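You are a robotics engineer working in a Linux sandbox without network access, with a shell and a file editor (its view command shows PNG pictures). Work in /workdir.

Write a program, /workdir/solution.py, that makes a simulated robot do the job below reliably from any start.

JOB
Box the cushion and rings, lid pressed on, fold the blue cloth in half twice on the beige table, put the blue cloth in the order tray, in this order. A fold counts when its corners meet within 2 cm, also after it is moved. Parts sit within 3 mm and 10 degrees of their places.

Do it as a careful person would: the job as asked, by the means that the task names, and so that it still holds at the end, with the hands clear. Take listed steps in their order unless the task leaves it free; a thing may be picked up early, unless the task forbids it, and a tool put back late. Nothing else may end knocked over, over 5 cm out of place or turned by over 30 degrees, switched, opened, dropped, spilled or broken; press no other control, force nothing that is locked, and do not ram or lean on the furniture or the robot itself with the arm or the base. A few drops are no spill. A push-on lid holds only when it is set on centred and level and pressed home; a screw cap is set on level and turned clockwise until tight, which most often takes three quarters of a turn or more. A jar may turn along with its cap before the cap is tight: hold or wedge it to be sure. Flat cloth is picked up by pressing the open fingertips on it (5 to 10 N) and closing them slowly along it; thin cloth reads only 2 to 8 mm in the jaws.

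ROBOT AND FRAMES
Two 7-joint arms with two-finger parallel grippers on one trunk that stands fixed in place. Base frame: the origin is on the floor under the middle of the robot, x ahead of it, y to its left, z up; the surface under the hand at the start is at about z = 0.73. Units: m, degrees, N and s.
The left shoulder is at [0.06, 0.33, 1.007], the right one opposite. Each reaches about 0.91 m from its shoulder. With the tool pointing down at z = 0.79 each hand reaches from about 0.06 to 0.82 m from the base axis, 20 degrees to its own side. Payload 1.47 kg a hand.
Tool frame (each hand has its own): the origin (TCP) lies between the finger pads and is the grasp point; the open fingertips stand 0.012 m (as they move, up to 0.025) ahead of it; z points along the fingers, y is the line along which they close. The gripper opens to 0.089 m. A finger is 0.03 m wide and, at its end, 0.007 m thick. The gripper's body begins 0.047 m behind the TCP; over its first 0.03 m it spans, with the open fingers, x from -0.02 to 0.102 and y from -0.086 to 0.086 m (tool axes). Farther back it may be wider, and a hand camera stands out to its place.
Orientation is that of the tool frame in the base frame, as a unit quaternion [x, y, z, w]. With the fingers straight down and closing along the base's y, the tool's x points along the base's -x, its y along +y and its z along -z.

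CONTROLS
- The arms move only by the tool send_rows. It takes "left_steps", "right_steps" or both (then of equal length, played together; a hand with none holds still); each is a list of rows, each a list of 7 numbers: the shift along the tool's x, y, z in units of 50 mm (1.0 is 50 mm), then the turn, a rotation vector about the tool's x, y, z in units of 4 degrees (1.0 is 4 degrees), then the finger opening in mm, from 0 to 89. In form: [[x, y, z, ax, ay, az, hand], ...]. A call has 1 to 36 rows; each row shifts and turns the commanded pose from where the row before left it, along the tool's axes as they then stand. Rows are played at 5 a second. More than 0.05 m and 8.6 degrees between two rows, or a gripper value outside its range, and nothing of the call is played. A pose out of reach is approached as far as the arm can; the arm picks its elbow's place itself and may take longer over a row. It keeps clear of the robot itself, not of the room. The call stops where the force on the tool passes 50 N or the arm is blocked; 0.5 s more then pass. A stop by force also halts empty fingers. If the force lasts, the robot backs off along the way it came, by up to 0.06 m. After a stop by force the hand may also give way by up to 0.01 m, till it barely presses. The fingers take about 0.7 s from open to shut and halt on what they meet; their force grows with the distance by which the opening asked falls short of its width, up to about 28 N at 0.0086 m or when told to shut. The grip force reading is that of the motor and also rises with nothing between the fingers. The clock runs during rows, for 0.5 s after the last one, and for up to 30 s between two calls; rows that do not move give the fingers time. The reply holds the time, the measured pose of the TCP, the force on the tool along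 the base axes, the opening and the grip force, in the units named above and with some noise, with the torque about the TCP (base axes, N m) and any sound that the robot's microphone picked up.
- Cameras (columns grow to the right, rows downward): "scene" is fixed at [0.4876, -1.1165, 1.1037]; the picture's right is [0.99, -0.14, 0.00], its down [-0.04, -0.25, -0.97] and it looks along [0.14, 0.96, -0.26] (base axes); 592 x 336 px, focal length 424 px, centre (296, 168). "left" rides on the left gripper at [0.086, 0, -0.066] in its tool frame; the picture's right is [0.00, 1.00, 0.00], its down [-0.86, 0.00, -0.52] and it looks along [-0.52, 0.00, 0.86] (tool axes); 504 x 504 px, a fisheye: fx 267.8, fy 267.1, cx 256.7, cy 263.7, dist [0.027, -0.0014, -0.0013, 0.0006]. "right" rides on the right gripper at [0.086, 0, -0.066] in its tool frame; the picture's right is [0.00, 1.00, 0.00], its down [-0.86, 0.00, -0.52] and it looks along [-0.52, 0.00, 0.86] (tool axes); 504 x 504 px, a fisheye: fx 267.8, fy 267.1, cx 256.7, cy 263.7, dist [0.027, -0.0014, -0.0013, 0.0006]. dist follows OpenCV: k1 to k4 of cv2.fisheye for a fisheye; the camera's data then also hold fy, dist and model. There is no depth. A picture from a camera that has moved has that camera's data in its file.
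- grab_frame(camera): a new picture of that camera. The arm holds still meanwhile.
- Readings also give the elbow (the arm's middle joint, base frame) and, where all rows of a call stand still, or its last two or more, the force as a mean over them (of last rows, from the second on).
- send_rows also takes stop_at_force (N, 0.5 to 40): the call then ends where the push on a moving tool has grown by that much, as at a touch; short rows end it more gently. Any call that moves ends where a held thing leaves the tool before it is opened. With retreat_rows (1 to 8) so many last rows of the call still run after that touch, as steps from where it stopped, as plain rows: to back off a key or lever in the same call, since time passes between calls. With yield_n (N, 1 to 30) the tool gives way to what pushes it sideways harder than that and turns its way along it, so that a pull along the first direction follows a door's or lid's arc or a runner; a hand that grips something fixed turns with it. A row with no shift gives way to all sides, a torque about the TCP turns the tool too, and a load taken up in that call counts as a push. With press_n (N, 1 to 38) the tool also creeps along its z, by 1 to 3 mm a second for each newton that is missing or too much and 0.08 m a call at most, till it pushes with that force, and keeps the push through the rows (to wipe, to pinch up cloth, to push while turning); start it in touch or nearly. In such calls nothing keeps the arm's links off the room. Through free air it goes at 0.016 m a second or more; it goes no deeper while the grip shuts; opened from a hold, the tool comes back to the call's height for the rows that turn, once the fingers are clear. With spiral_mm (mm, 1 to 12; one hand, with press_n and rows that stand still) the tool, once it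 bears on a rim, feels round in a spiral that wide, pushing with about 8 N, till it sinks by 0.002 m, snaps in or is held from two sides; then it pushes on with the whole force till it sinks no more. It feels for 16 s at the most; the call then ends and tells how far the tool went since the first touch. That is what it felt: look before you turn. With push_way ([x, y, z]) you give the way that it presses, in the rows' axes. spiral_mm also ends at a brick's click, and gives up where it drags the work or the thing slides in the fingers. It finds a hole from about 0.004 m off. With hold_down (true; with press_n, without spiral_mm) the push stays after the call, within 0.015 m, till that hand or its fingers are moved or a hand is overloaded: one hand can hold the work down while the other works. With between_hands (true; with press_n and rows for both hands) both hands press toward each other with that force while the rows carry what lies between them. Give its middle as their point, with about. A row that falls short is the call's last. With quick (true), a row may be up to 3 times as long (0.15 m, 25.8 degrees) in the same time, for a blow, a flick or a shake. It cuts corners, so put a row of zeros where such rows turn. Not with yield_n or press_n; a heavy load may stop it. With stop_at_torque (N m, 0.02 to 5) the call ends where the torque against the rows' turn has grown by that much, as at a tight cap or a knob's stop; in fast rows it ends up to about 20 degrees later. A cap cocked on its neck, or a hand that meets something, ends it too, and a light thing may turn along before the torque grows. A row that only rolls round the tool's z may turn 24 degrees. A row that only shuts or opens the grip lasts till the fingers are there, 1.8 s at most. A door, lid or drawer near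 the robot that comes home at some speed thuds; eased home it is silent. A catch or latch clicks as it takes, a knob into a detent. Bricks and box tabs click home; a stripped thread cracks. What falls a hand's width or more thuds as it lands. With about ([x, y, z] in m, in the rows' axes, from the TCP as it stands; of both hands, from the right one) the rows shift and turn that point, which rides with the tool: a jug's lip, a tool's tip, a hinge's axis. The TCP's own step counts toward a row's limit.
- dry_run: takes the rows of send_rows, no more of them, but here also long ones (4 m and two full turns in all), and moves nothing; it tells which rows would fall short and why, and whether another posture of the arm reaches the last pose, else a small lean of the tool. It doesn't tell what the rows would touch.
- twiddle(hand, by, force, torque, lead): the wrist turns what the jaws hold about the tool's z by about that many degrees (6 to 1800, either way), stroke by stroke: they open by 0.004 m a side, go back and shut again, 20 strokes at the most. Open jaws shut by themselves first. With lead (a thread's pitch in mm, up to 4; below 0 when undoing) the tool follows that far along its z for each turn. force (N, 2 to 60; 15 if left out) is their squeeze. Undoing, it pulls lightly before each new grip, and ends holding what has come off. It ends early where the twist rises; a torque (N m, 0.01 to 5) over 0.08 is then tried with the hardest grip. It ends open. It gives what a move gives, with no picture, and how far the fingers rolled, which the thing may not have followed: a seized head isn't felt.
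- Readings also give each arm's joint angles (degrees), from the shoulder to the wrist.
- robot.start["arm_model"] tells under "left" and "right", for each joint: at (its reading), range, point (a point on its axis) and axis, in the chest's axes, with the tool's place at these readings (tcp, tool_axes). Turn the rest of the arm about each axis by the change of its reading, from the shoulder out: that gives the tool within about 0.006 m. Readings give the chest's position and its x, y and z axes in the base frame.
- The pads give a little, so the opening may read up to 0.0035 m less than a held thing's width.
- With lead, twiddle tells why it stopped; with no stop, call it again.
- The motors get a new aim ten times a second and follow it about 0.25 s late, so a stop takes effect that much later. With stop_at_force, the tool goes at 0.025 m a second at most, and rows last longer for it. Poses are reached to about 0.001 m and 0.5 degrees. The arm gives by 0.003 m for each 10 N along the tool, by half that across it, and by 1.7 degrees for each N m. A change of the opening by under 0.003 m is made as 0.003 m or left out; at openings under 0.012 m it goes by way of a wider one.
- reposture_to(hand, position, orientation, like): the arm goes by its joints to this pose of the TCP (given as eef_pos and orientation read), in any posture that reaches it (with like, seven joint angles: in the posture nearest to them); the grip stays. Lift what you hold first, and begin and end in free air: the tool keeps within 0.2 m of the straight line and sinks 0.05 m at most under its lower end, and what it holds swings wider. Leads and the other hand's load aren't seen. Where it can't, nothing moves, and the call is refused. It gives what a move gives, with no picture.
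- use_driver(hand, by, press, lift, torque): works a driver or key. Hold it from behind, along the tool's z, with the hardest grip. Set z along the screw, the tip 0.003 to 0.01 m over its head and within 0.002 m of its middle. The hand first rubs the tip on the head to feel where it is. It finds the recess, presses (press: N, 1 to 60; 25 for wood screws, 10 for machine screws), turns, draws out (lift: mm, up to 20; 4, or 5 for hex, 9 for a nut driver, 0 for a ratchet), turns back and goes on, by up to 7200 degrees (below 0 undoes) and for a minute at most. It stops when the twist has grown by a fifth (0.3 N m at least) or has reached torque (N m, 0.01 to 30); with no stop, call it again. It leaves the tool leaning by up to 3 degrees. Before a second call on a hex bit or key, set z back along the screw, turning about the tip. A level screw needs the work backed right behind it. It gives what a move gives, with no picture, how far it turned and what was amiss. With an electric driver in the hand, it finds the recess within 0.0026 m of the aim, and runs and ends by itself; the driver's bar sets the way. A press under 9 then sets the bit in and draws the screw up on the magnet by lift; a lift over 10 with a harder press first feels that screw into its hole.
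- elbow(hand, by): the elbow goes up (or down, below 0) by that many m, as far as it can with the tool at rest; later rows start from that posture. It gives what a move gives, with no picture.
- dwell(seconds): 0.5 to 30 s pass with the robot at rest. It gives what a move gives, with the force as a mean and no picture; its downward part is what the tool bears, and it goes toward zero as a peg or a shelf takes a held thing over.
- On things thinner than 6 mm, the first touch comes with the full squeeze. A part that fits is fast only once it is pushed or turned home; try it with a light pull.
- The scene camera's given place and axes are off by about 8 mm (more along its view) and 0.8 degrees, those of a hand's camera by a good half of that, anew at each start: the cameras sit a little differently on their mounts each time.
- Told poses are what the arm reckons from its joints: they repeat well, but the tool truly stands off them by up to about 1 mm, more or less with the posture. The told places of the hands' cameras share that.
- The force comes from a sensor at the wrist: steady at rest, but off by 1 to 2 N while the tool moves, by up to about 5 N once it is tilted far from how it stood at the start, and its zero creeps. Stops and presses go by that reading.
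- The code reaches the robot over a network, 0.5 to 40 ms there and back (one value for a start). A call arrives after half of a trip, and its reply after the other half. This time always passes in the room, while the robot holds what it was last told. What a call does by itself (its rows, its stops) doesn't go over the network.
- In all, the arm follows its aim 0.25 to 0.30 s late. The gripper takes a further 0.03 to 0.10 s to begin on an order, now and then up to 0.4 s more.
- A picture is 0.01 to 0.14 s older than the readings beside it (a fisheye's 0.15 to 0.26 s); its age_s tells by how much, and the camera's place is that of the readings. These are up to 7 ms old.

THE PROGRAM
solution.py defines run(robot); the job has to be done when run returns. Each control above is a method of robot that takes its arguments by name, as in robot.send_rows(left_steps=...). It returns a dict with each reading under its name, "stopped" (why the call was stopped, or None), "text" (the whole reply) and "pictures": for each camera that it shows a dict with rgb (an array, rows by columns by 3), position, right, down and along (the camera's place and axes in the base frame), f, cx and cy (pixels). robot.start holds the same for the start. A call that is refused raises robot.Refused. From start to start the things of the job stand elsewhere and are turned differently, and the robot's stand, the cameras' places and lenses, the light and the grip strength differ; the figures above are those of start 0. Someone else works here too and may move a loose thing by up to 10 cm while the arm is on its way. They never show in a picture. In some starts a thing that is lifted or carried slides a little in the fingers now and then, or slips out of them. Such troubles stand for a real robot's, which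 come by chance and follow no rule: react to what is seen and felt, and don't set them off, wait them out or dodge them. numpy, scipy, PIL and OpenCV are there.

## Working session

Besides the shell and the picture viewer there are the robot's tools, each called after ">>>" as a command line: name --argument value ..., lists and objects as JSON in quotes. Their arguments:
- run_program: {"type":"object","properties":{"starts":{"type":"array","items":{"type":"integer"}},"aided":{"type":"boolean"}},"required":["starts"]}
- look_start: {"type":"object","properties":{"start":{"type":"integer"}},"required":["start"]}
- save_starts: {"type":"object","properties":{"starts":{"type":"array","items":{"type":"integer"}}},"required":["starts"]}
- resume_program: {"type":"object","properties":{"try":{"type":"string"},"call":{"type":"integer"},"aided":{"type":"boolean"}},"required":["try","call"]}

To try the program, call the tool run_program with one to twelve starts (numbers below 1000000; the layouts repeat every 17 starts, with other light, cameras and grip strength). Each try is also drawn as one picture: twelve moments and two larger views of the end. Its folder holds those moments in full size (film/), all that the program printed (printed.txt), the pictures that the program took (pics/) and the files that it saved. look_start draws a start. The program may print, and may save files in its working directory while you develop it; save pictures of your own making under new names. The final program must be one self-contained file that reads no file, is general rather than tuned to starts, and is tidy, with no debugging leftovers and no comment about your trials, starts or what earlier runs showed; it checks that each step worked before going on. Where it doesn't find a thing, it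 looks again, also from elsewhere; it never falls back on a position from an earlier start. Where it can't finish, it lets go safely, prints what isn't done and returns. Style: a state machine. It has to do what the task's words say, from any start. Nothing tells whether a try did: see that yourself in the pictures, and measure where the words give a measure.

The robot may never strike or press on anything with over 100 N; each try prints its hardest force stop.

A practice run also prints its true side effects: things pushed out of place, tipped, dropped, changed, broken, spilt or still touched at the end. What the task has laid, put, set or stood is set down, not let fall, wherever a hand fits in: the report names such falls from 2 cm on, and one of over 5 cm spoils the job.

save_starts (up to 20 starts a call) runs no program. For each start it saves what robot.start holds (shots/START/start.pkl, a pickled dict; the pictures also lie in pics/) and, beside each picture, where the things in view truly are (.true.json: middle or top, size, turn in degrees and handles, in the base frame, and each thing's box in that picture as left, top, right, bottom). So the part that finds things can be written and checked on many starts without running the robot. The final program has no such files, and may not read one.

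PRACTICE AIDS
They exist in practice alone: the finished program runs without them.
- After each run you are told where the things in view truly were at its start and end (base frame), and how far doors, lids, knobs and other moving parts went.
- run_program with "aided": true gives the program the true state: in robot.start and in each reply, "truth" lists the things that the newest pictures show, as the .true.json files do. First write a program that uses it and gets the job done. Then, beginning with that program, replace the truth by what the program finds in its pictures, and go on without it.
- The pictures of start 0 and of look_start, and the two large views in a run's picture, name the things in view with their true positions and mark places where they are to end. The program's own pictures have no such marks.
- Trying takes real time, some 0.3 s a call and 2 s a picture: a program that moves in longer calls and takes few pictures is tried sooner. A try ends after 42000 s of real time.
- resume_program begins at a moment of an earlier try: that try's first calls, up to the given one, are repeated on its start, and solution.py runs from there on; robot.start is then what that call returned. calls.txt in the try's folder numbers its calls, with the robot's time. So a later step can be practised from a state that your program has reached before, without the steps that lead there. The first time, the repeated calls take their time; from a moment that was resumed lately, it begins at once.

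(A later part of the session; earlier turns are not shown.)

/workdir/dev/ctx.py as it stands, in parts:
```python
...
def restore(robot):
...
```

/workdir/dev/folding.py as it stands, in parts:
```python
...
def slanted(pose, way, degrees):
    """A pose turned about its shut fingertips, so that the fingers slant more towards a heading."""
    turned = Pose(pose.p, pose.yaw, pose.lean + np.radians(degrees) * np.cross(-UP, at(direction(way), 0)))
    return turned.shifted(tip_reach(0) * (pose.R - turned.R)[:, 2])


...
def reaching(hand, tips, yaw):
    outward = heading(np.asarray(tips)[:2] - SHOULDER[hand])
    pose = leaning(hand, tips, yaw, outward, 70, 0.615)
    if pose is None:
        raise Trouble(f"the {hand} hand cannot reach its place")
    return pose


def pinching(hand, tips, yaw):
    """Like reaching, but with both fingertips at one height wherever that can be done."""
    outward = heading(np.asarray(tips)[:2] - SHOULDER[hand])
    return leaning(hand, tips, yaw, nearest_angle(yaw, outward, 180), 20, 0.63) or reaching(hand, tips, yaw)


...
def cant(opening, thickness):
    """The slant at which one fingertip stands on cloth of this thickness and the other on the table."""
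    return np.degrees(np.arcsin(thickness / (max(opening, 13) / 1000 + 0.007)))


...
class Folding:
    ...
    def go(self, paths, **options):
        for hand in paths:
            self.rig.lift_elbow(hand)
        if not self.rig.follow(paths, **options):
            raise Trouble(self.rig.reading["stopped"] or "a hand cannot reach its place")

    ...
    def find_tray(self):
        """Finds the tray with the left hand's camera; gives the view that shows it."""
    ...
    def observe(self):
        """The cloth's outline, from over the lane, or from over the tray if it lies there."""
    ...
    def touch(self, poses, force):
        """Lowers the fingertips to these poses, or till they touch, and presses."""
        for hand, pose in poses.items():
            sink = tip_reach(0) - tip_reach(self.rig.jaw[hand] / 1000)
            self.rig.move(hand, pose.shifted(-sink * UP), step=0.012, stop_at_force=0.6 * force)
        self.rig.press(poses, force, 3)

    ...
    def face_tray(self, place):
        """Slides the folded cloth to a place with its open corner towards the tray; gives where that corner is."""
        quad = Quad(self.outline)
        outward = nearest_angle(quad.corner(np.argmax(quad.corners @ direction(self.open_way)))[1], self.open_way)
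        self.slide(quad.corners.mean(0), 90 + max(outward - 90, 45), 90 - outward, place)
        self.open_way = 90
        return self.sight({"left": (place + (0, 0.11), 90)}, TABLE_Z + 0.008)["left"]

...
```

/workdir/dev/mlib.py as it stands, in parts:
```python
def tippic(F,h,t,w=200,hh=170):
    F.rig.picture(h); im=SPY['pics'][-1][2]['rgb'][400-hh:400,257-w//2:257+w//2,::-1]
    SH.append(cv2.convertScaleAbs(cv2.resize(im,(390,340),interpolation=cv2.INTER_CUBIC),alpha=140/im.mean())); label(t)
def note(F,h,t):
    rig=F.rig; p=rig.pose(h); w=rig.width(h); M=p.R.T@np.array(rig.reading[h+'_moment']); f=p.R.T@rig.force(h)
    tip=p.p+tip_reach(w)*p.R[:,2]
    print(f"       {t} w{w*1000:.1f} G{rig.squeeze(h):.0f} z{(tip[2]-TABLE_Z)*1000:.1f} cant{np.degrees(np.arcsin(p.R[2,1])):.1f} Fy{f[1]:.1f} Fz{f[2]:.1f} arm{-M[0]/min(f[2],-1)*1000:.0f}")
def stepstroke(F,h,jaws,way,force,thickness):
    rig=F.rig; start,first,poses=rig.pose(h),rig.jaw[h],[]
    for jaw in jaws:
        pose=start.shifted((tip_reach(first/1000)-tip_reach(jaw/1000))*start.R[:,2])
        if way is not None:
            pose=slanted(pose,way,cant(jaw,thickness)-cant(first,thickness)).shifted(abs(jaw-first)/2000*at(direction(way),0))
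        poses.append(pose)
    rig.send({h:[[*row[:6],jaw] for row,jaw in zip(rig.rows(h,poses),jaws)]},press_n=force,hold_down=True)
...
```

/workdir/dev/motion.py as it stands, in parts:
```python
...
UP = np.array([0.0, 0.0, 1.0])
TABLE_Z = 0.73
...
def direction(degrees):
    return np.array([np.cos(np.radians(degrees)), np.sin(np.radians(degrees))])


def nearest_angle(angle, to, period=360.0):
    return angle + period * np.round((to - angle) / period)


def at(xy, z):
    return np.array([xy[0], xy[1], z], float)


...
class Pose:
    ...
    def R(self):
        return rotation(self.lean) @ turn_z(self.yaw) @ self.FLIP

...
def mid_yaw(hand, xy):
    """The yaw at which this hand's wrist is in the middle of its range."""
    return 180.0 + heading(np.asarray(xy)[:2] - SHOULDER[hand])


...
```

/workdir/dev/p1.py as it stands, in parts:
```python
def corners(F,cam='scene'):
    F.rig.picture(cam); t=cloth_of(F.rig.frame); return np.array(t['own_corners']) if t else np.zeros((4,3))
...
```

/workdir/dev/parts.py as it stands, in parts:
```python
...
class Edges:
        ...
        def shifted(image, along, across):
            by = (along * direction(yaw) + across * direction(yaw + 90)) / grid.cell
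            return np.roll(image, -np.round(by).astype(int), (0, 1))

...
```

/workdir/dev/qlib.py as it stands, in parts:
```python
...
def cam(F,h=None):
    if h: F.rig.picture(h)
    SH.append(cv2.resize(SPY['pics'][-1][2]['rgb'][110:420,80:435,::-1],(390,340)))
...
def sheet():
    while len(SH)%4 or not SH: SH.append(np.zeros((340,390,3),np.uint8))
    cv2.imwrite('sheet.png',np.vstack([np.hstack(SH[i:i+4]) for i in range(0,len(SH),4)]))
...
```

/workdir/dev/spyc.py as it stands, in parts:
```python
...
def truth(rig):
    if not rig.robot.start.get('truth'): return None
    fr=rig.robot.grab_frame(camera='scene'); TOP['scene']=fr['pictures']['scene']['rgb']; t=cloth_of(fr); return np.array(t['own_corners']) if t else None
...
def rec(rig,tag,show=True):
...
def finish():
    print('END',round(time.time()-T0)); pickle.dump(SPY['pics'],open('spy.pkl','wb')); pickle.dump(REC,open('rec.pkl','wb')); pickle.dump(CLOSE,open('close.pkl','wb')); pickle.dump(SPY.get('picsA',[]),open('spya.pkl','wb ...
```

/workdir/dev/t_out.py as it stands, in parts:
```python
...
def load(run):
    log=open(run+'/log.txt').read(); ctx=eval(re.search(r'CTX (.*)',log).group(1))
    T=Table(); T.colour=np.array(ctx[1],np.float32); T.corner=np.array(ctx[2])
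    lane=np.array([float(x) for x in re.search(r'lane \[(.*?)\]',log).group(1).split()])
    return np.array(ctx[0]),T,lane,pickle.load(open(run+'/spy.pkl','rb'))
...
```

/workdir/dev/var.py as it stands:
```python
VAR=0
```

```bash
cd /workdir && cat dev/motion.py dev/outline.py
```

```text
import cv2
import numpy as np
from scipy import ndimage
from scipy.optimize import least_squares
from scipy.spatial.transform import Rotation
from scipy.stats import theilslopes

# --------------------------------------------------------------------------
# Geometry
# --------------------------------------------------------------------------

UP = np.array([0.0, 0.0, 1.0])
TABLE_Z = 0.73
SHOULDER_Z = 1.007
SHOULDER = {"left": np.array([0.06, 0.33]), "right": np.array([0.06, -0.33])}


def rotation(vector):
    return Rotation.from_rotvec(vector).as_matrix()


def rotvec(matrix):
    return Rotation.from_matrix(matrix).as_rotvec()


def turn_z(degrees):
    return rotation(np.radians(degrees) * UP)


def unit(vector):
    vector = np.asarray(vector, float)
    return vector / (np.linalg.norm(vector) + 1e-12)


def heading(vector):
    return float(np.degrees(np.arctan2(vector[1], vector[0])))


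def direction(degrees):
    return np.array([np.cos(np.radians(degrees)), np.sin(np.radians(degrees))])


def nearest_angle(angle, to, period=360.0):
    return angle + period * np.round((to - angle) / period)


def at(xy, z):
    return np.array([xy[0], xy[1], z], float)


def tip_reach(opening):
    """How far the fingertips stand ahead of the TCP at this opening (m)."""
    return float(np.interp(opening, [0.0, 0.02, 0.04, 0.055, 0.07, 0.089],
                           [0.0250, 0.0250, 0.0238, 0.0217, 0.0184, 0.012]))


class Pose:
    """A tool pose: the TCP, the wrist's unwrapped yaw and a lean off the vertical.

    At yaw 180 the camera is on the side away from the robot and the wrist is
    in the middle of its range. The lean is a rotation vector in the base frame.
    """

    FLIP = np.diag([-1.0, 1.0, -1.0])

    def __init__(self, p, yaw, lean=(0.0, 0.0, 0.0)):
        self.p = np.array(p, float)
        self.yaw = float(yaw)
        self.lean = np.array(lean, float)

    @property
    def R(self):
        return rotation(self.lean) @ turn_z(self.yaw) @ self.FLIP

    @classmethod
    def of(cls, p, R, yaw_near):
        axis = np.cross(-UP, R[:, 2])
        lean = unit(axis) * np.arctan2(np.linalg.norm(axis), -R[2, 2])
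        level = rotation(-lean) @ R @ cls.FLIP
        return cls(p, nearest_angle(heading(level[:, 0]), yaw_near), lean)

    def shifted(self, by):
        return Pose(self.p + by, self.yaw, self.lean)

    def at_height(self, z):
        return Pose(at(self.p, z), self.yaw, self.lean)

    def toward(self, other, share):
        return Pose(self.p + share * (other.p - self.p),
                    self.yaw + share * (other.yaw - self.yaw),
                    self.lean + share * (other.lean - self.lean))


def mid_yaw(hand, xy):
    """The yaw at which this hand's wrist is in the middle of its range."""
    return 180.0 + heading(np.asarray(xy)[:2] - SHOULDER[hand])


def in_reach(hand, pose, farthest=0.635):
    """Whether the wrist would be neither too near the shoulder nor too far from it."""
    along = pose.R[:, 2]
    wrist = pose.p - 0.247 * along - at(SHOULDER[hand], SHOULDER_Z)
    wrist -= 0.076 * unit(wrist - (wrist @ along) * along)
    return 0.108 < np.linalg.norm(wrist) < farthest


# --------------------------------------------------------------------------
# Motion
# --------------------------------------------------------------------------

class Trouble(Exception):
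    """A step did not work; the state machine decides what comes next."""


class Rig:
    """The two arms, driven by poses in the base frame."""

    def __init__(self, robot):
        self.robot = robot
        self.reading = robot.start
        self.short = False
        self.sounds = ""
        self.jaw = {hand: 0.0 if self.squeeze(hand) > 3 else min(89.0, 1000 * self.width(hand)) for hand in SHOULDER}

    def pose(self, hand):
        p = self.reading[hand + "_eef_pos"]
        R = Rotation.from_quat(self.reading[hand + "_orientation"]).as_matrix()
        roll = self.reading[hand + "_joint angles"][6]
        return Pose.of(p, R, mid_yaw(hand, p) + (roll if hand == "left" else -roll))

    def width(self, hand):
        return self.reading[hand + "_grip_width"]

    def squeeze(self, hand):
        return self.reading[hand + "_grasp_force"]

    def force(self, hand):
        return np.array(self.reading.get(hand + "_mean force", self.reading[hand + "_contact_force"]))

    @property
    def stopped(self):
        return bool(self.reading["stopped"])

    def send(self, rows, **options):
        steps = {hand + "_steps": [[float(v) for v in row] for row in rows[hand]] for hand in rows}
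        self.reading = self.robot.send_rows(**steps, **options)
        self.short = any("out of reach" in key for key in self.reading)
        self.sounds += str(self.reading.get("heard", ""))
        for hand in rows:
            self.jaw[hand] = rows[hand][-1][6]
        return not (self.stopped or self.short)

    def sample(self, paths, step, turn):
        """Cuts the hands' paths into poses that lie a row apart."""
        now = {hand: self.pose(hand) for hand in paths}
        poses = {hand: [] for hand in paths}
        for goals in zip(*paths.values()):
            goals = dict(zip(paths, goals))
            count = 1
            for hand, goal in goals.items():
                angle = np.hypot(goal.yaw - now[hand].yaw,
                                 np.degrees(np.linalg.norm(goal.lean - now[hand].lean)))
                count = max(count, np.linalg.norm(goal.p - now[hand].p) / step, angle / turn)
            count = int(np.ceil(count))
            for hand, goal in goals.items():
                poses[hand] += [now[hand].toward(goal, (i + 1) / count) for i in range(count)]
            now = goals
        return poses

    def rows(self, hand, poses, jaw=None):
        jaw = self.jaw[hand] if jaw is None else jaw
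        rows, last = [], self.pose(hand)
        for pose in poses:
            R = last.R
            rows.append([*(R.T @ (pose.p - last.p) / 0.05),
                         *(np.degrees(rotvec(R.T @ pose.R)) / 4), jaw])
            last = pose
        return rows

    def follow(self, paths, jaw=None, step=0.045, turn=8.0, rest=0, **options):
        """Plays a list of poses for each hand; False if it was stopped or fell short."""
        poses = self.sample(paths, step, turn)
        for hand in poses:
            poses[hand] += poses[hand][-1:] * rest
        for first in range(0, len(next(iter(poses.values()))), 36):
            rows = {hand: self.rows(hand, poses[hand][first:first + 36], jaw) for hand in poses}
            if not self.send(rows, **options):
                return False
        return True

    def move(self, hand, *poses, **options):
        return self.follow({hand: list(poses)}, **options)

    def unwind(self, hand):
        """Brings an arm whose elbow has swung aside back upright; the hand has to be high up."""
        joints, now = self.reading[hand + "_joint angles"], self.pose(hand)
        if abs(joints[2]) < 50:
            return
        aim = heading(now.p[:2] - SHOULDER[hand]) * (1 if hand == "right" else -1)
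        roll = (now.yaw - mid_yaw(hand, now.p)) * (1 if hand == "left" else -1)
        try:
            self.reading = self.robot.reposture_to(
                hand=hand, position=now.p.tolist(), orientation=Rotation.from_matrix(now.R).as_quat().tolist(),
                like=[aim, 0.0, 0.0, joints[3], 0.0, joints[5], float(np.clip(roll, -170, 170))])
        except self.robot.Refused:
            pass

    def lift_elbow(self, hand):
        """Brings the elbow back over the line from shoulder to hand if it has swung aside."""
        elbow = np.array(self.reading[hand + "_elbow"])[:2] - SHOULDER[hand]
        if abs(elbow @ direction(heading(self.pose(hand).p[:2] - SHOULDER[hand]) + 90)) > 0.08:
            self.reading = self.robot.elbow(hand=hand, by=0.3)

    def set_jaws(self, hands, opening, rows=1, **options):
        """Takes the jaws of these hands to an opening (mm) in so many rows."""
        return self.send({hand: [[0, 0, 0, 0, 0, 0, value] for value in
                                 np.linspace(self.jaw[hand], opening, rows + 1)[1:]]
                          for hand in hands}, **options)

    def press(self, hands, force, rows, **options):
        """Pushes along the tools with this force for so many rows."""
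        return self.send({hand: [[0, 0, 0, 0, 0, 0, self.jaw[hand]]] * rows for hand in hands},
                         press_n=force, **options)

    def shut(self, hand, opening=0.0):
        """Shuts the jaws towards an opening (mm), again if they stall with a weak grip."""
        for _ in range(3):
            self.set_jaws([hand], opening)
            if self.squeeze(hand) > 14 or 1000 * self.width(hand) < opening + 1:
                return
            self.set_jaws([hand], min(89.0, 1000 * self.width(hand) + 4))

    def picture(self, camera):
        self.frame = self.robot.grab_frame(camera=camera)
        return self.frame["pictures"][camera]


# --------------------------------------------------------------------------
# The cloth's outline
# --------------------------------------------------------------------------

CLOTH_SIDE = 0.30


def cloth_pixels(view):
    return ((view.blue > 0.21) & (view.green > 0.06) & (view.blue > 0.6 * view.green)).astype(np.float32)


class Leg:
    """The straight stretch of an outline that begins at a vertex."""

    def __init__(self, rim):
        away = np.maximum.accumulate(np.linalg.norm(rim - rim[0], axis=1))
        self.length = 0.05
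        for _ in range(4):
            points = rim[(away > 0.008) & (away < max(self.length - 0.008, 0.025))]
            self.origin = points.mean(0)
            self.way = np.linalg.svd(points - self.origin, full_matrices=False)[2][0]
            self.way *= np.sign(self.way @ (self.origin - rim[0]))
            off = np.abs((rim - self.origin) @ [-self.way[1], self.way[0]])
            self.length = away[np.argmax((off > 0.006) & (away > 0.015))]


class Corner:
    """A vertex of the outline, with the straight legs on both its sides."""

    def __init__(self, rim, index):
        rim = np.roll(rim, -index, 0)
        self.p = rim[0]
        self.legs = first, second = Leg(rim), Leg(np.roll(rim[::-1], 1, 0))
        self.inward = unit(first.way + second.way)
        self.angle = (heading(second.way) - heading(first.way)) % 360
        self.sharp = False
        if 55 < self.angle < 125:
            share = np.linalg.solve(np.stack([first.way, -second.way], 1), second.origin - first.origin)[0]
            meet = first.origin + share * first.way
            away = np.linalg.norm(rim - meet, axis=1)
            self.sharp = away.min() < np.interp(min(first.length, second.length), [0.06, 0.14], [0.009, 0.02])
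            if self.sharp:
                self.p = meet if away.min() < 0.009 else rim[np.argmin(away)]

    @property
    def clean(self):
        """Whether it looks like one of the cloth's own corners, lying flat."""
        return self.sharp and abs(self.angle - 90) < 13 and min(leg.length for leg in self.legs) > 0.05


class Outline:
    """The cloth as seen from above. Its rim and its corners run anticlockwise."""

    def __init__(self, view, around):
        grid, z = Grid(around, 0.4, 0.001), TABLE_Z + 0.002
        mask = (grid.warp(view, cloth_pixels(view), z) > 0.5) & (view.table.depth(grid.points(z)) > -0.015)
        mask = ndimage.binary_fill_holes(largest(ndimage.binary_opening(mask, iterations=2)))
        self.cover = mask.sum() * grid.cell ** 2 / CLOTH_SIDE ** 2
        self.found = self.cover > 0.06
        if not self.found:
            return
        contour = max(cv2.findContours(mask.astype(np.uint8), cv2.RETR_EXTERNAL, cv2.CHAIN_APPROX_NONE)[0], key=len)
        self.rim = grid.to_xy(contour[:, 0])
        self.inside = grid.to_xy(np.argwhere(mask)[::3, ::-1])
        self.centre = self.inside.mean(0)
        vertices = grid.to_xy(cv2.approxPolyDP(contour, 0.004 / grid.cell, True)[:, 0])
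        corners = [Corner(self.rim, np.argmin(np.linalg.norm(self.rim - p, axis=1))) for p in vertices]
        self.corners = [corner for corner in corners if corner.angle < 150]

    def inward(self, point, radius=0.045):
        near = self.inside[np.linalg.norm(self.inside - point, axis=1) < radius]
        return unit((near.mean(0) if len(near) else self.centre) - point)

    def farthest(self, point):
        return self.rim[np.argmax(np.linalg.norm(self.rim - point, axis=1))]

    def hems(self):
        """Pairs of clean corners with a straight side of the cloth's length between them."""
        clean = [corner for corner in self.corners if corner.clean]
        return [(a, b) for a in clean for b in clean
                if abs(np.linalg.norm(b.p - a.p) - CLOTH_SIDE) < 0.035 and a.legs[0].way @ unit(b.p - a.p) > 0.98
                and b.legs[1].way @ unit(a.p - b.p) > 0.98]


class Quad:
    """Four straight sides fitted to an outline, anticlockwise from the near right corner.

    Its flaw is the greatest distance between it and the outline.
    """

    def __init__(self, outline):
        rim = outline.rim
        yaw = nearest_angle(long_side(rim)[3], 0, 90)
        marks = [np.argmax(rim @ direction(yaw + turn)) for turn in (225, 315, 45, 135)]
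        normals, offsets = [], []
        for k in range(4):
            side = np.roll(rim, -marks[k], 0)[:max(8, (marks[(k + 1) % 4] - marks[k]) % len(rim))]
            side = side[len(side) // 12:len(side) - len(side) // 12]
            normals.append(np.linalg.svd(side - side.mean(0), full_matrices=False)[2][1])
            offsets.append(normals[-1] @ side.mean(0))
        self.corners = np.array([np.linalg.lstsq([normals[k - 1], normals[k]], [offsets[k - 1], offsets[k]],
                                                 rcond=None)[0] for k in range(4)])
        ends = np.roll(self.corners, -1, 0)
        self.middles, self.sides = (self.corners + ends) / 2, np.linalg.norm(ends - self.corners, axis=1)
        apart = np.linalg.norm(np.linspace(self.corners, ends, 120).reshape(-1, 1, 2) - rim[::2], axis=2)
        self.flaw = max(apart.min(0).max(), apart.min(1).max())

    def corner(self, k):
        """A corner and its outward heading."""
        return self.corners[k], heading(sum(unit(self.corners[k] - self.corners[(k + step) % 4]) for step in (1, 3)))

    def measures(self, length, width, within, flaw=0.015):
        """Whether it is a rectangle of this size, length along x and width along y."""
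        return self.flaw < flaw and np.abs(self.sides - (length, width, length, width)).max() < within


def close_corner(view, guess, outward, z):
    """Where two edges of the cloth meet near a guess, in a view from close by; None if they do not show."""
    cell, axes = 0.0005, np.array([direction(outward - 45), direction(outward + 45)])
    steps = np.arange(-0.09, 0.05, cell)
    points = guess + steps[:, None, None] * axes[0] + steps[None, :, None] * axes[1]
    mask = view.sample(cloth_pixels(view), view.project(np.insert(points, 2, z, axis=2))) > 0.5
    mask = largest(ndimage.binary_opening(mask, iterations=2))
    cells = np.argwhere(mask)
    tip = cells[np.argmax(cells.sum(1))] if len(cells) else np.zeros(2, int)
    if tip.min() < 0.04 / cell or tip.max() > len(steps) - 4:
        return None
    slopes, offsets = [], []
    for image, end in ((mask, tip[1]), (mask.T, tip[0])):
        along = np.arange(max(0, end - round(0.055 / cell)), end - round(0.008 / cell))
        edge = len(steps) - 0.5 - np.argmax(image[::-1, along], axis=0)
        slope = theilslopes(edge, along)[0]
        offset = np.median(edge - slope * along)
        if abs(slope) > 0.4 or np.median(np.abs(edge - slope * along - offset)) > 0.002 / cell:
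            return None
        slopes.append(slope)
        offsets.append(offset)
    return guess + (steps[0] + cell * np.linalg.solve([[1, -slopes[0]], [-slopes[1], 1]], offsets)) @ axes


def mount_from_point(views, sightings, z):
    """The mounting error that makes a camera's sightings of one point agree."""
    pixels = [view.project(at(xy, z)) for view, xy in zip(views, sightings)]
    doubt = spread(4, 4, 4, 0.5, 0.5, 0.5)

    def misses(trial):
        for view in views:
            view.remount(trial * doubt)
        places = np.array([view.on_plane(pixel, z)[:2] for view, pixel in zip(views, pixels)])
        return np.concatenate([(places - places.mean(0)).ravel() / 0.0007, trial])

    return least_squares(misses, np.zeros(6)).x * doubt
```

```bash
cd /workdir && cat dev/qlib.py dev/mlib.py dev/q22.py dev/spyc.py; cat var.sh; cat build.sh
```

```text
def scene(F): truth(F.rig); SH.append(cv2.resize(TOP['scene'][60:210,190:362,::-1],(390,340)))
def cam(F,h=None):
    if h: F.rig.picture(h)
    SH.append(cv2.resize(SPY['pics'][-1][2]['rgb'][110:420,80:435,::-1],(390,340)))
def top(F,half=0.195):
    _,h,pic=SPY['pics'][-1][:3]; v=View(pic,F.cell.mounts[h],F.cell.table); g=Grid(F.outline.centre,half,half/195); SH.append(g.warp(v,v.rgb,0.733)[365:25:-1,::-1,::-1].copy()[:340,:390])
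def label(t): cv2.putText(SH[-1],str(t),(5,22),0,0.7,(0,255,255),2)
def sheet():
    while len(SH)%4 or not SH: SH.append(np.zeros((340,390,3),np.uint8))
    cv2.imwrite('sheet.png',np.vstack([np.hstack(SH[i:i+4]) for i in range(0,len(SH),4)]))
LAST['quiet']=True
def close(F,pair,z):
    try: F.sight(pair,z)
    except Trouble as e: print(e)
    for c in CLOSE[-len(pair):]:
        im=c['pic']['rgb'][130:400,100:410,::-1]; SH.append(cv2.convertScaleAbs(cv2.resize(im,(390,340)),alpha=150/im.mean())); label(c['hand'])
def handpic(F,h,t):
    F.rig.picture(h); im=SPY['pics'][-1][2]['rgb'][190:460,100:410,::-1]; SH.append(cv2.convertScaleAbs(cv2.resize(im,(390,340)),alpha=130/im.mean())); label(t)
def tippic(F,h,t,w=200,hh=170):
    F.rig.picture(h); im=SPY['pics'][-1][2]['rgb'][400-hh:400,257-w//2:257+w//2,::-1]
    SH.append(cv2.convertScaleAbs(cv2.resize(im,(390,340),interpolation=cv2.INTER_CUBIC),alpha=140/im.mean())); label(t)
def note(F,h,t):
    rig=F.rig; p=rig.pose(h); w=rig.width(h); M=p.R.T@np.array(rig.reading[h+'_moment']); f=p.R.T@rig.force(h)
    tip=p.p+tip_reach(w)*p.R[:,2]
    print(f"       {t} w{w*1000:.1f} G{rig.squeeze(h):.0f} z{(tip[2]-TABLE_Z)*1000:.1f} cant{np.degrees(np.arcsin(p.R[2,1])):.1f} Fy{f[1]:.1f} Fz{f[2]:.1f} arm{-M[0]/min(f[2],-1)*1000:.0f}")
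def stepstroke(F,h,jaws,way,force,thickness):
    rig=F.rig; start,first,poses=rig.pose(h),rig.jaw[h],[]
    for jaw in jaws:
        pose=start.shifted((tip_reach(first/1000)-tip_reach(jaw/1000))*start.R[:,2])
        if way is not None:
            pose=slanted(pose,way,cant(jaw,thickness)-cant(first,thickness)).shifted(abs(jaw-first)/2000*at(direction(way),0))
        poses.append(pose)
    rig.send({h:[[*row[:6],jaw] for row,jaw in zip(rig.rows(h,poses),jaws)]},press_n=force,hold_down=True)
def offs(F,t):
    C=truth(F.rig); o=LAST['order']; d=[','.join(map(str,mm(C[k]-C[o[0]]))) for k in o[1:]]
    print('       '+t,*d,'L1',mm(C[o[0]]-LAST['T0'][o[0]])[:2],'XY',mm(max(np.linalg.norm((a-b)[:2]) for a in C for b in C)),'3D',mm(max(np.linalg.norm(a-b) for a in C for b in C)))
def strip_corners(F):
    T=truth(F.rig); o=np.argsort(T[:,1]); r=sorted(o[:2],key=lambda i:T[i,2]); LAST['order']=[r[0],r[1]]+sorted(o[2:],key=lambda i:(i-r[0])%2); LAST['T0']=T
    return {'right':T[o[:2],:2].mean(0),'left':T[o[2:],:2].mean(0)}
def feel(F,h,xy,yaw,forces):
    rig=F.rig; p=pinching(h,at(xy,TABLE_Z),yaw)
    F.go({h:[rig.pose(h).at_height(p.p[2]+0.035),p.shifted(0.035*UP)]},jaw=0)
    rig.move(h,p.shifted(0.015*UP))
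    rig.move(h,p.shifted(-0.002*UP),step=0.004,stop_at_force=1.5)
    out=[]
    for f in forces:
        rig.press([h],f,6); 
        rig.send({h:[[0,0,0,0,0,0,0]]*3})
        out.append(f"{(F.tips(h)[2]-TABLE_Z)*1000:.2f}@{rig.force(h)[2]:.1f}")
    rig.move(h,p.shifted(0.035*UP),step=0.013)
    return ' '.join(out)
def run(robot):
    job=restore(robot); F=job.folding; rig=F.rig; F.calibrated=True; F.open_way=225
    try:
        F.outline=F.observe(); Q=Quad(F.outline); c,o=Q.corner(0)
        c=F.sight({'right':(c,o)},0.738)['right']
        def show():
            C=truth(rig); C=C[np.argsort(C[:,2])]
            print('        corners diag', mm((c-C[:,:2])@direction(o)), 'across',mm((c-C[:,:2])@direction(o+90)),'z',mm(C[:,2]-0.73))
        show()
        for d in (-15,4,8,12,16,20,26,40,100):
            print(f'        d {d}',feel(F,'right',c-(d-7)/1000*direction(o),nearest_angle(o+90,180,180),(3,8)))
        show()
    except Trouble as e: print('TROUBLE',e)
    finally: sheet(); finish()
TOP={'n':0,'im':None}; SH=[]; LAST={'state':'','ey':0,'order':None}
mm=lambda v:(np.asarray(v)*1000).round().astype(int).tolist()
def cloth_of(r):
    t=thing(r,'blue cloth'); return t[0] if t else None
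def truth(rig):
    if not rig.robot.start.get('truth'): return None
    fr=rig.robot.grab_frame(camera='scene'); TOP['scene']=fr['pictures']['scene']['rgb']; t=cloth_of(fr); return np.array(t['own_corners']) if t else None
def tpx(q): return (int((q[1]-TOP['c'][1])*1000+260),int((q[0]-TOP['c'][0])*1000+240))
def tsave(): cv2.imwrite(f"top{TOP['n']:02d}.png",TOP['im'])
def _obs(s,rig,o,*a):
    _,cam,pic=SPY['pics'][-1][:3]
    v=View(pic,s.cell.mounts[cam],s.cell.table)
    TOP['c']=c=s.lane+(0.16,0) if cam=='right' else s.cell.tray.middle; g=Grid(c,0.26,0.001)
    im=g.warp(v,v.rgb,0.732)[20:500,:,::-1].copy(); TOP['im']=im; TOP['n']+=1
    if not o.found: tsave(); return 'not found'
    t=cloth_of(rig.frame); m=f'top{TOP["n"]} cover {o.cover:.2f}'; Q=Quad(o)
    if t:
        C=np.array(t['own_corners'])
        for i,q in enumerate(C): cv2.circle(im,tpx(q),2,(0,0,255),-1); cv2.putText(im,str(i),(tpx(q)[0]+4,tpx(q)[1]),0,0.6,(0,255,255),2)
        if Q.flaw<0.03: m+=f" true {mm(np.linalg.norm(C-np.roll(C,1,0),axis=1))}"
    if Q.flaw<0.03: m+=f" quad {mm(Q.sides)} flaw {Q.flaw*1000:.0f}"
    cv2.putText(im,f"{TOP['n']} f{s.folds}",(5,20),0,0.8,(0,255,255),2); tsave()
    return m
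spy(Folding,'observe',_obs)
REC=[]
def rec(rig,tag,show=True):
    st=LAST['state']
    if st not in ('first_fold','second_fold','deliver'): return
    C=truth(rig)
    if C is None: return
    if tag=='before' or 'pairs' not in LAST:
        LAST['C0']=C; o=np.argsort(C[:,0])
        if st=='first_fold': LAST['pairs']=list(zip(sorted(o[:2],key=lambda i:C[i,1]),sorted(o[2:],key=lambda i:C[i,1])))
        elif st=='deliver' and not LAST.get('order'): LAST['order']=list(np.argsort(C[:,2]))
        elif st=='second_fold':
            r=sorted(o[:2],key=lambda i:C[i,2]); LAST['order']=[r[0],r[1]]+sorted(o[2:],key=lambda i:(i-r[0])%2)
        if st!='first_fold': LAST['pairs']=[(LAST['order'][0],k) for k in LAST['order'][1:]]
    P=LAST['pairs']; Rz=turn_z(135 if tag in('before','pinched') else 450-LAST.get('yaw',315)) if st=='deliver' else np.eye(3)
    m=' '.join(','.join(map(str,mm(Rz@(C[b]-C[a])))) for a,b in P)
    if st!='deliver': m+=' slid '+' '.join(','.join(map(str,mm((C-LAST['C0'])[a,:2]))) for a in sorted({a for a,b in P}))
    if st!='first_fold' and (tag in('ironed','let_go') or st=='deliver'): m+=f" XY {mm(max(np.linalg.norm((a-b)[:2]) for a in C for b in C))} 3D {mm(max(np.linalg.norm(a-b) for a in C for b in C))}"
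    REC.append(dict(t=rig.reading['time'],state=st,tag=tag,C=C,pairs=P,tips={h:rig.pose(h).p+0.025*rig.pose(h).R[:,2] for h in SHOULDER}))
    if show: print(f"{rig.reading['time']:6.1f}   {st[:6]} {tag:8} {m}")
def _state(n):
    f=getattr(Folding,n)
    def g(self):
        LAST['state']=n; LAST['ey']=0
        try: return f(self)
        finally:
            LAST['state']=''
            if LAST['ey']>self.cell.tray.middle[1]+0.08: print(f"   elbow y up to {LAST['ey']:.3f}")
    setattr(Folding,n,g)
for _n in ('size_up','draw_out','open_out','turn_out','smooth','turn_over','first_fold','turn_strip','second_fold','deliver'):
    if hasattr(Folding,_n): _state(_n)
_snd=Rig.send
def snd(self,rows,**o):
    r=_snd(self,rows,**o); LAST['ey']=max(LAST['ey'],self.reading['left_elbow'][1]); return r
Rig.send=snd
_pinch=Folding.pinch
def pinch(self,places,yaws,*a,**k):
    for h,xy in places.items():
        d=direction(yaws[h]+90)*0.02; cv2.line(TOP['im'],tpx(xy-d),tpx(xy+d),(0,255,0),2); cv2.putText(TOP['im'],h[0],tpx(xy+0.012),0,0.6,(0,255,0),2)
    tsave(); rec(self.rig,'before',LAST['state']=='deliver')
    try:
        _pinch(self,places,yaws,*a,**k); rec(self.rig,'pinched',LAST['state']!='first_fold')
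    finally: print(f"{self.rig.reading['time']:6.1f} pinch",*[f"{h[0]} {self.rig.width(h)*1000:.1f}mm {self.rig.squeeze(h):.0f}N" for h in places])
Folding.pinch=pinch
_iron=Folding.iron
def iron(self,*a,**k):
    _iron(self,*a,**k); rec(self.rig,'ironed')
Folding.iron=iron
_pat=Folding.pat
def pat(self,*a,**k):
    _pat(self,*a,**k); rec(self.rig,'ironed')
Folding.pat=pat
_sl=Folding.slide
def sl(self,start,yaw,turn,goal):
    def rel(a):
        C=truth(self.rig)
        if C is None: return ''
        P=sorted(((i,j) for i in range(4) for j in range(4) if i!=j and C[i,2]<=C[j,2] and np.linalg.norm(C[i]-C[j])<0.06),key=min)
        return ' '.join(f'{i}{j}:'+','.join(map(str,mm(turn_z(a)@(C[j]-C[i])))) for i,j in P)
    a=rel(turn); _sl(self,start,yaw,turn,goal); print('       slide',a[:50],'->',rel(0)[:50])
Folding.slide=sl
_lo=Folding.lift_off
def lo(self,*a,**k):
    rec(self.rig,'stroked',LAST.get('verbose')); _lo(self,*a,**k)
Folding.lift_off=lo
_dr=Folding.drop
def dr(self,*a):
    LAST['yaw']=self.rig.pose('left').yaw; rec(self.rig,'landed',False); _dr(self,*a); rec(self.rig,'dropped')
Folding.drop=dr
_lg=Folding.let_go
def lg(self,*a,**k):
    rec(self.rig,'laid'); _lg(self,*a,**k); rec(self.rig,'let_go')
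Folding.let_go=lg
_cc=close_corner; CLOSE=[]
def close_corner(view,guess,outward,z):
    r=_cc(view,guess,outward,z); t,h,pic,T,_=SPY['pics'][-1]; c=cloth_of({'truth':T}); C=np.array(c['own_corners']) if c else None
    CLOSE.append(dict(t=t,hand=h,pic=pic,C=C,guess=guess,outward=outward,z=z,r=r,p=view.p,R=view.R,state=LAST['state']))
    if LAST.get('quiet'): return r
    if r is None: print(f'{t:6.1f} sight {h} none')
    elif C is not None: print(f'{t:6.1f} sight {h}',*[','.join(map(str,mm(r-q[:2]))) for q in C[np.argsort(C[:,2])] if np.linalg.norm(r-q[:2])<0.04])
    return r
_cal=Folding.calibrate
def cal(self,*a):
    LAST['quiet']=True
    try: _cal(self,*a); m=self.cell.mounts['left']; print('left mount',(m[:3]*1000).round(1),np.degrees(m[3:]).round(2))
    finally: LAST['quiet']=False
Folding.calibrate=cal
def _lane(s,rig,r,*a):
    cell=s.cell; t=[x for x in thing(rig.frame,'order tray')]; T=cell.tray
    print('CTX',repr((cell.mounts['right'].tolist(),cell.table.colour.tolist(),cell.table.corner.tolist(),(cell.board.middle.tolist(),*(2*cell.board.half).tolist(),cell.board.yaw))))
    SPY['picsA']=SPY['pics']; SPY['pics']=SPY['pics'][-1:]
    return f"lane {s.lane.round(3)} tray {T.middle.round(3)} {T.half.round(3)} {T.yaw%90:.1f}"+(f" true {t[0].get('top',t[0].get('centre'))} {t[0]['yaw']%90}" if t else '')
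spy(Folding,'find_lane',_lane)
_insp=Folding.inspect
def insp(self):
    try:
        LAST['state']='deliver'; rec(self.rig,'final'); LAST['state']=''
        return _insp(self)
    finally: print(f"{self.rig.reading['time']:6.1f} inspect",_obs(self,self.rig,self.outline),f"in tray {self.cell.tray.distance(self.outline.rim).max():.3f}" if self.outline.found else '')
Folding.inspect=insp
def finish():
    print('END',round(time.time()-T0)); pickle.dump(SPY['pics'],open('spy.pkl','wb')); pickle.dump(REC,open('rec.pkl','wb')); pickle.dump(CLOSE,open('close.pkl','wb')); pickle.dump(SPY.get('picsA',[]),open('spya.pkl','wb')); sys.stdout=sys.__stdout__
#!/bin/bash
echo "VAR=$1" > /workdir/dev/var.py; shift; /workdir/build.sh spy.py spyc.py ctx.py var.py "$@"
#!/bin/bash
cd /workdir/dev; cat motion.py camera.py parts.py outline.py cell.py boxing.py folding.py job.py "$@" > ../solution.py; python3 -m py_compile ../solution.py
```

```bash
cd /workdir && cat > dl.py <<'EOF'
import pickle,glob,sys,numpy as np
np.set_printoptions(linewidth=200)
for run in sys.argv[1:]:
  for d in sorted(glob.glob(f'runs/{run}*')):
    try: R=pickle.load(open(d+'/rec.pkl','rb'))
    except Exception as e: continue
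    for i,r in enumerate(R):
        if r['state']=='deliver' and r['tag']=='pinched':
            b=R[i-1]; o=[r['pairs'][0][0]]+[p[1] for p in r['pairs']]
            a=np.array([np.cos(np.radians(225)),np.sin(np.radians(225)),0]); s=np.array([np.cos(np.radians(315)),np.sin(np.radians(315)),0]); u=np.array([0,0,1.])
            T=r['tips']['left'].copy(); T[2]=0.73
            M=np.array([a,s,u])
            f=lambda C:' | '.join(','.join(f'{x:4.0f}' for x in M@(C[k]-T)*1000) for k in o)
            print(d[5:],f"t{r['t']:.0f}",'\n   before ',f(b['C']),'\n   pinched',f(r['C']), 'tipz',round((r['tips']['left'][2]-0.73)*1000))
EOF
python3 dl.py 099
```

```text
099_start72 t701 
   before   -39, -21,   2 |  -38, -20,   5 |  -44, -20,   6 |  -33, -28,  19 
   pinched   -3, -21,  12 |   -4, -20,  14 |   -8, -20,  26 |   -4, -25,  47 tipz 12
099_start74 t660 
   before   -28, -28,   1 |  -36, -17,   1 |  -40, -22,   7 |  -33, -28,  17 
   pinched  -20, -19,   8 |   -2, -15,  13 |   -2, -20,  16 |   -9, -31,  40 tipz 13
099_start74 t716 
   before   -34, -28,   1 |  -41, -14,   1 |  -43, -26,   1 |  -41, -29,  16 
   pinched   -7, -21,   7 |   -1, -12,  11 |   -1, -24,  11 |  -15, -27,  47 tipz 12
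099_start74 t774 
   before   -38, -25,   1 |  -42, -12,   1 |  -37, -24,   2 |  -42, -29,  22 
   pinched  -27, -18,   8 |   -1,  -9,  11 |   -1, -22,  12 |   -9, -30,  50 tipz 12
099_start74 t831 
   before   -27, -20,   1 |  -22,  -6,   3 |  -22, -13,   3 |  -45, -30,  14 
   pinched   -9, -17,   9 |   -4,  -6,  11 |    1, -14,   8 |  -11, -24,  38 tipz 12
099_start74 t888 
   before   -24, -18,   1 |  -38,  -4,   1 |  -12, -14,   3 |  -43, -28,   7 
   pinched  -15, -16,   6 |   -2,  -4,  10 |   -1,  -8,  14 |   -8, -28,  27 tipz 12
099_start74 t943 
   before   -21, -16,   1 |  -37,  -2,   1 |  -13, -10,   3 |  -41, -29,   2 
   pinched  -11, -13,   7 |   -5,  -2,   7 |   -3, -11,  12 |   -4, -28,  16 tipz 12
099_start75 t796 
   before   -36, -24,   5 |  -42, -22,  10 |  -45, -26,  14 |  -36, -26,  20 
   pinched   -4, -21,  16 |   -6, -12,  26 |  -11, -16,  46 |   -9, -24,  50 tipz 11
099_start76 t1696 
   before   -27,  -7,   2 |  -30, -25,   4 |  -36, -18,   6 |  -41, -18,   1 
   pinched   -2,  -8,  12 |  -17, -25,   3 |   -8, -10,  40 |   -2, -17,  13 tipz 11
099_start76 t1748 
   before   -30,  -9,   1 |  -27, -27,   3 |  -40, -16,  14 |  -37, -19,   2 
   pinched   -2, -12,  11 |   -6, -16,   8 |  -11, -13,  45 |   -5, -19,  23 tipz 10
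099_start78 t753 
   before   -33, -15,   1 |  -37, -24,   4 |  -30, -20,  21 |  -33, -17,  18 
   pinched  -24, -15,   3 |   -3, -22,  20 |    3, -21,  47 |   -7, -17,  44 tipz 14
099_start78 t806 
   before   -30, -12,   1 |  -41, -17,   6 |  -35, -21,  22 |  -39, -14,  16 
   pinched  -20, -12,   1 |   -2, -18,  13 |   -3, -23,  30 |   -6, -12,  29 tipz 12
099_start78 t1853 
   before   -38, -29,   4 |  -43, -28,   3 |  -41, -29,   5 |  -38, -24,  16 
   pinched   -2, -29,  12 |   -4, -26,  17 |   -6, -26,  21 |   -8, -22,  48 tipz 12
099_start81 t656 
   before   -32, -28,   3 |  -27, -29,   5 |  -42, -19,   9 |  -34, -22,   7 
   pinched   -4, -25,  14 |   -2, -24,  15 |   -5, -18,  29 |   -8, -18,  41 tipz 13
099_start81 t1701 
   before   -40, -27,   6 |  -41, -29,   8 |  -42, -13,   6 |  -35, -25,  20 
   pinched   -8, -18,  10 |   -5,  -8,  26 |  -10,  -9,  44 |   -7, -22,  47 tipz 14
```

```bash
cd /workdir && cat dev/ctx.py | tail -22 | cut -c1-220; cat > dev/q23.py <<'EOF'
def lay4(F,h,t,way=225):
    C=truth(F.rig); o=LAST['order']; M=np.array([at(direction(way),0),at(direction(way+90),0),UP])
    print('          ',t,' | '.join(','.join(f'{x:4.0f}' for x in M@(C[k]-LAST['O'])*1000) for k in o))
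def run(robot):
    job=restore(robot); F=job.folding; rig=F.rig; F.calibrated=True; F.open_way=225; h='left'
    try:
        F.outline=F.observe(); LAST['order']=list(np.argsort(truth(rig)[:,2]))
        F.find_tray(); tray=F.cell.tray
        turn = min(nearest_angle(tray.yaw - 45, 28, 90), mid_yaw("left", tray.middle) + 165 - 315)
        goal = tray.middle + (0.079 - F.BITE - 0.008) * direction(45 + turn) + (0.079 - F.INSET) * direction(135 + turn)
        corner = F.face_tray(np.array([min(goal[0] + 0.3 * np.tan(np.radians(turn / 2)), 0.6), tray.corners[:, 1].min() - 0.165]))
        cam(F); print('corner',corner.round(4).tolist(),'order',LAST['order'],'t',rig.reading['time'])
        LAST['O']=at(corner,TABLE_Z)
        edge=corner+F.INSET*direction(315); op=54; th=0.0052; way=225
        xy=edge+(0.044-0.027)*direction(way)
        down=slanted(pinching(h,at(xy,TABLE_Z+0.001),315),way,cant(op,th))
        F.go({h:[reaching(h,at(xy,F.CLEAR_Z),315),down.shifted(0.03*UP)]},jaw=op)
        lay4(F,h,'before')
        F.touch({h:down},12); note(F,h,'touch'); lay4(F,h,'touch'); tippic(F,h,'touch',260,220)
        for jaws in ([50,46],[42,38],[34,30],[26,22],[18,13],[0,0]):
            stepstroke(F,h,jaws,way,12,th); note(F,h,jaws[-1]); lay4(F,h,''); tippic(F,h,jaws[-1],260,220)
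    except Trouble as e: print('TROUBLE',e)
    finally: sheet(); finish()
EOF
./var.sh 0 qlib.py mlib.py q23.py
```

```text
CTX={(0.488, -1.116, 1.104): (([0.00270161669815917, -0.004691014188579713, 0.0015692595736939484, 0.004748411175302664, 0.006245256800014563, -0.002726061026181028], [168.0, 152.0, 131.0], [0.19049999999999995, -0.50835
def restore(robot):
    sys.stdout=open('log.txt','w',1)
    job=Job(robot); cell,F=job.cell,job.folding
    p=np.array(robot.grab_frame(camera='scene')['pictures']['scene']['position'])
    c,lane,tm,th,ty,lm=CTX[min(CTX,key=lambda k:np.linalg.norm(p-k))]
    cell.mounts['right']=np.array(c[0]); cell.table.colour=np.array(c[1],np.float32); cell.table.corner=np.array(c[2]); cell.board=Patch(*c[3])
    cell.tray=Patch(tm,2*th[0],2*th[1],ty); F.lane=np.array([max(c[2][0]+0.08,0.33),lane[1]])
    print('CTX',repr(c)); print(f'lane {F.lane} tray {np.array(tm)} {np.array(th)} {ty}')
    if lm and robot.start['time']>0: cell.mounts['left']=np.array(lm); F.calibrated=True
    return job
```

>>> resume_program --try "099_start74" --call 373 --aided true

```text
start 74: the program ran to its end; ended at 666 s after 43 calls; force stops 0; side effects: care cloth is still touched; picture: runs/100_start74/film.png
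truly, at the start (base frame, m): ring box middle [0.279, -0.35, 0.746], turned -136.0 degrees; ring cushion middle [0.51, -0.154, 0.747], turned 5.0 degrees; copper ring middle [0.422, -0.285, 0.75], turned 96.0 degrees; copper ring middle [0.625, -0.269, 0.741], turned 15.0 degrees; copper ring middle [0.642, -0.191, 0.741], turned 126.0 degrees; ring box lid middle [0.486, -0.357, 0.752], turned 169.0 degrees; blue cloth middle [0.421, 0.054, 0.745], its own corners [[0.494, -0.011, 0.731], [0.436, 0.084, 0.731], [0.286, 0.116, 0.739], [0.498, 0.039, 0.731]], 27% lying open; beige table top [0.646, 0.102, 0.73], turned 90.0 degrees; order tray top [0.442, 0.418, 0.734], turned -122.0 degrees; grey work board middle [0.379, -0.242, 0.737], turned -85.0 degrees
truly, at the end (base frame, m): ring box middle [0.64, -0.34, 0.738], turned 180.0 degrees; ring box lid middle [0.64, -0.34, 0.762], turned 180.0 degrees; blue cloth middle [0.447, 0.089, 0.736], its own corners [[0.434, 0.181, 0.758], [0.44, 0.164, 0.751], [0.438, 0.16, 0.732], [0.434, 0.172, 0.731]], 23% lying open; beige table top [0.646, 0.102, 0.73], turned 90.0 degrees; order tray middle [0.442, 0.418, 0.744], turned -122.0 degrees; grey work board middle [0.379, -0.242, 0.737], turned -85.0 degrees
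```

```bash
cd /workdir; cut -c1-200 runs/100_start74/log.txt | grep -v CTX; cat runs/100_start74/calls.txt | cut -c1-80 | tail -45 | head -30
```

```text
lane [0.3333 0.066 ] tray [0.448 0.414] [0.119 0.119] 58.5
 622.5 observe top1 cover 0.29 true [16, 13, 9, 14] quad [163, 163, 162, 157] flaw 4
 643.0 send {'stopped in row 2 (left hand)': 'the held thing left the tool; the commanded pose is now the measured one'} stopped in row 2 (left hand): the held thing left the tool; the commanded pose 
       slide 10:-9,-1,9 20:-9,6,14 30:5,4,15 21:0,7,5 31:14,4,6 -> 10:-8,0,9 20:-9,6,15 30:5,3,15 21:-1,6,6 31:13,3,6
corner [0.4531, 0.2003] order [np.int64(3), np.int64(2), np.int64(1), np.int64(0)] t 652.3
           before   16,  -1,   1 |    8,  11,   1 |    5,   6,   7 |   10,   0,  16
       touch w55.2 G4 z2.3 cant-4.6 Fy-0.3 Fz-9.5 arm-12
           touch   16,  -1,   1 |    7,  10,   3 |    3,   6,   8 |   14,  -1,  18
       46 w47.2 G3 z3.0 cant-4.6 Fy4.1 Fz-10.8 arm-22
              12,   0,   1 |    5,  11,   3 |    0,   7,   8 |   11,   1,  18
       38 w38.4 G2 z3.2 cant-5.5 Fy3.9 Fz-10.0 arm-25
              12,   2,   1 |    3,  13,   2 |    2,   9,   7 |   12,   2,  20
       30 w29.3 G3 z3.2 cant-7.1 Fy4.7 Fz-12.4 arm-19
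              12,   2,   1 |    9,  14,   3 |    7,   9,   8 |   17,   3,  26
       22 w22.4 G2 z3.3 cant-9.6 Fy2.9 Fz-10.6 arm-17
              17,   3,   2 |   18,  14,   2 |   16,  14,  16 |   19,   1,  29
       13 w13.2 G1 z2.5 cant-14.8 Fy-2.7 Fz-10.4 arm6
              29,   6,   1 |   33,  17,   2 |   26,  16,  19 |   26,  -1,  29
       0 w4.1 G28 z3.6 cant-14.8 Fy-1.5 Fz-11.0 arm12
              34,   6,   1 |   39,  18,   2 |   35,  16,  21 |   27,   0,  28
END 1242
372 617.6 s send_rows
373 621.2 s reposture_to
374 621.3 s grab_frame
375 622.5 s send_rows
376 622.5 s grab_frame
377 622.8 s grab_frame
378 625.4 s send_rows
379 625.4 s grab_frame
380 625.5 s grab_frame
381 628.9 s send_rows
382 630.9 s send_rows
383 633.1 s send_rows
384 634.3 s send_rows
385 642.1 s send_rows
386 643.0 s send_rows
387 644.6 s send_rows
388 645.4 s send_rows
389 645.5 s grab_frame
390 646.7 s send_rows
391 652.3 s send_rows
392 652.3 s grab_frame
393 654.5 s send_rows
394 654.5 s grab_frame
395 656.8 s send_rows
396 658.0 s send_rows
397 658.0 s grab_frame
398 658.0 s grab_frame
399 659.0 s send_rows
400 659.1 s grab_frame
401 659.1 s grab_frame
```

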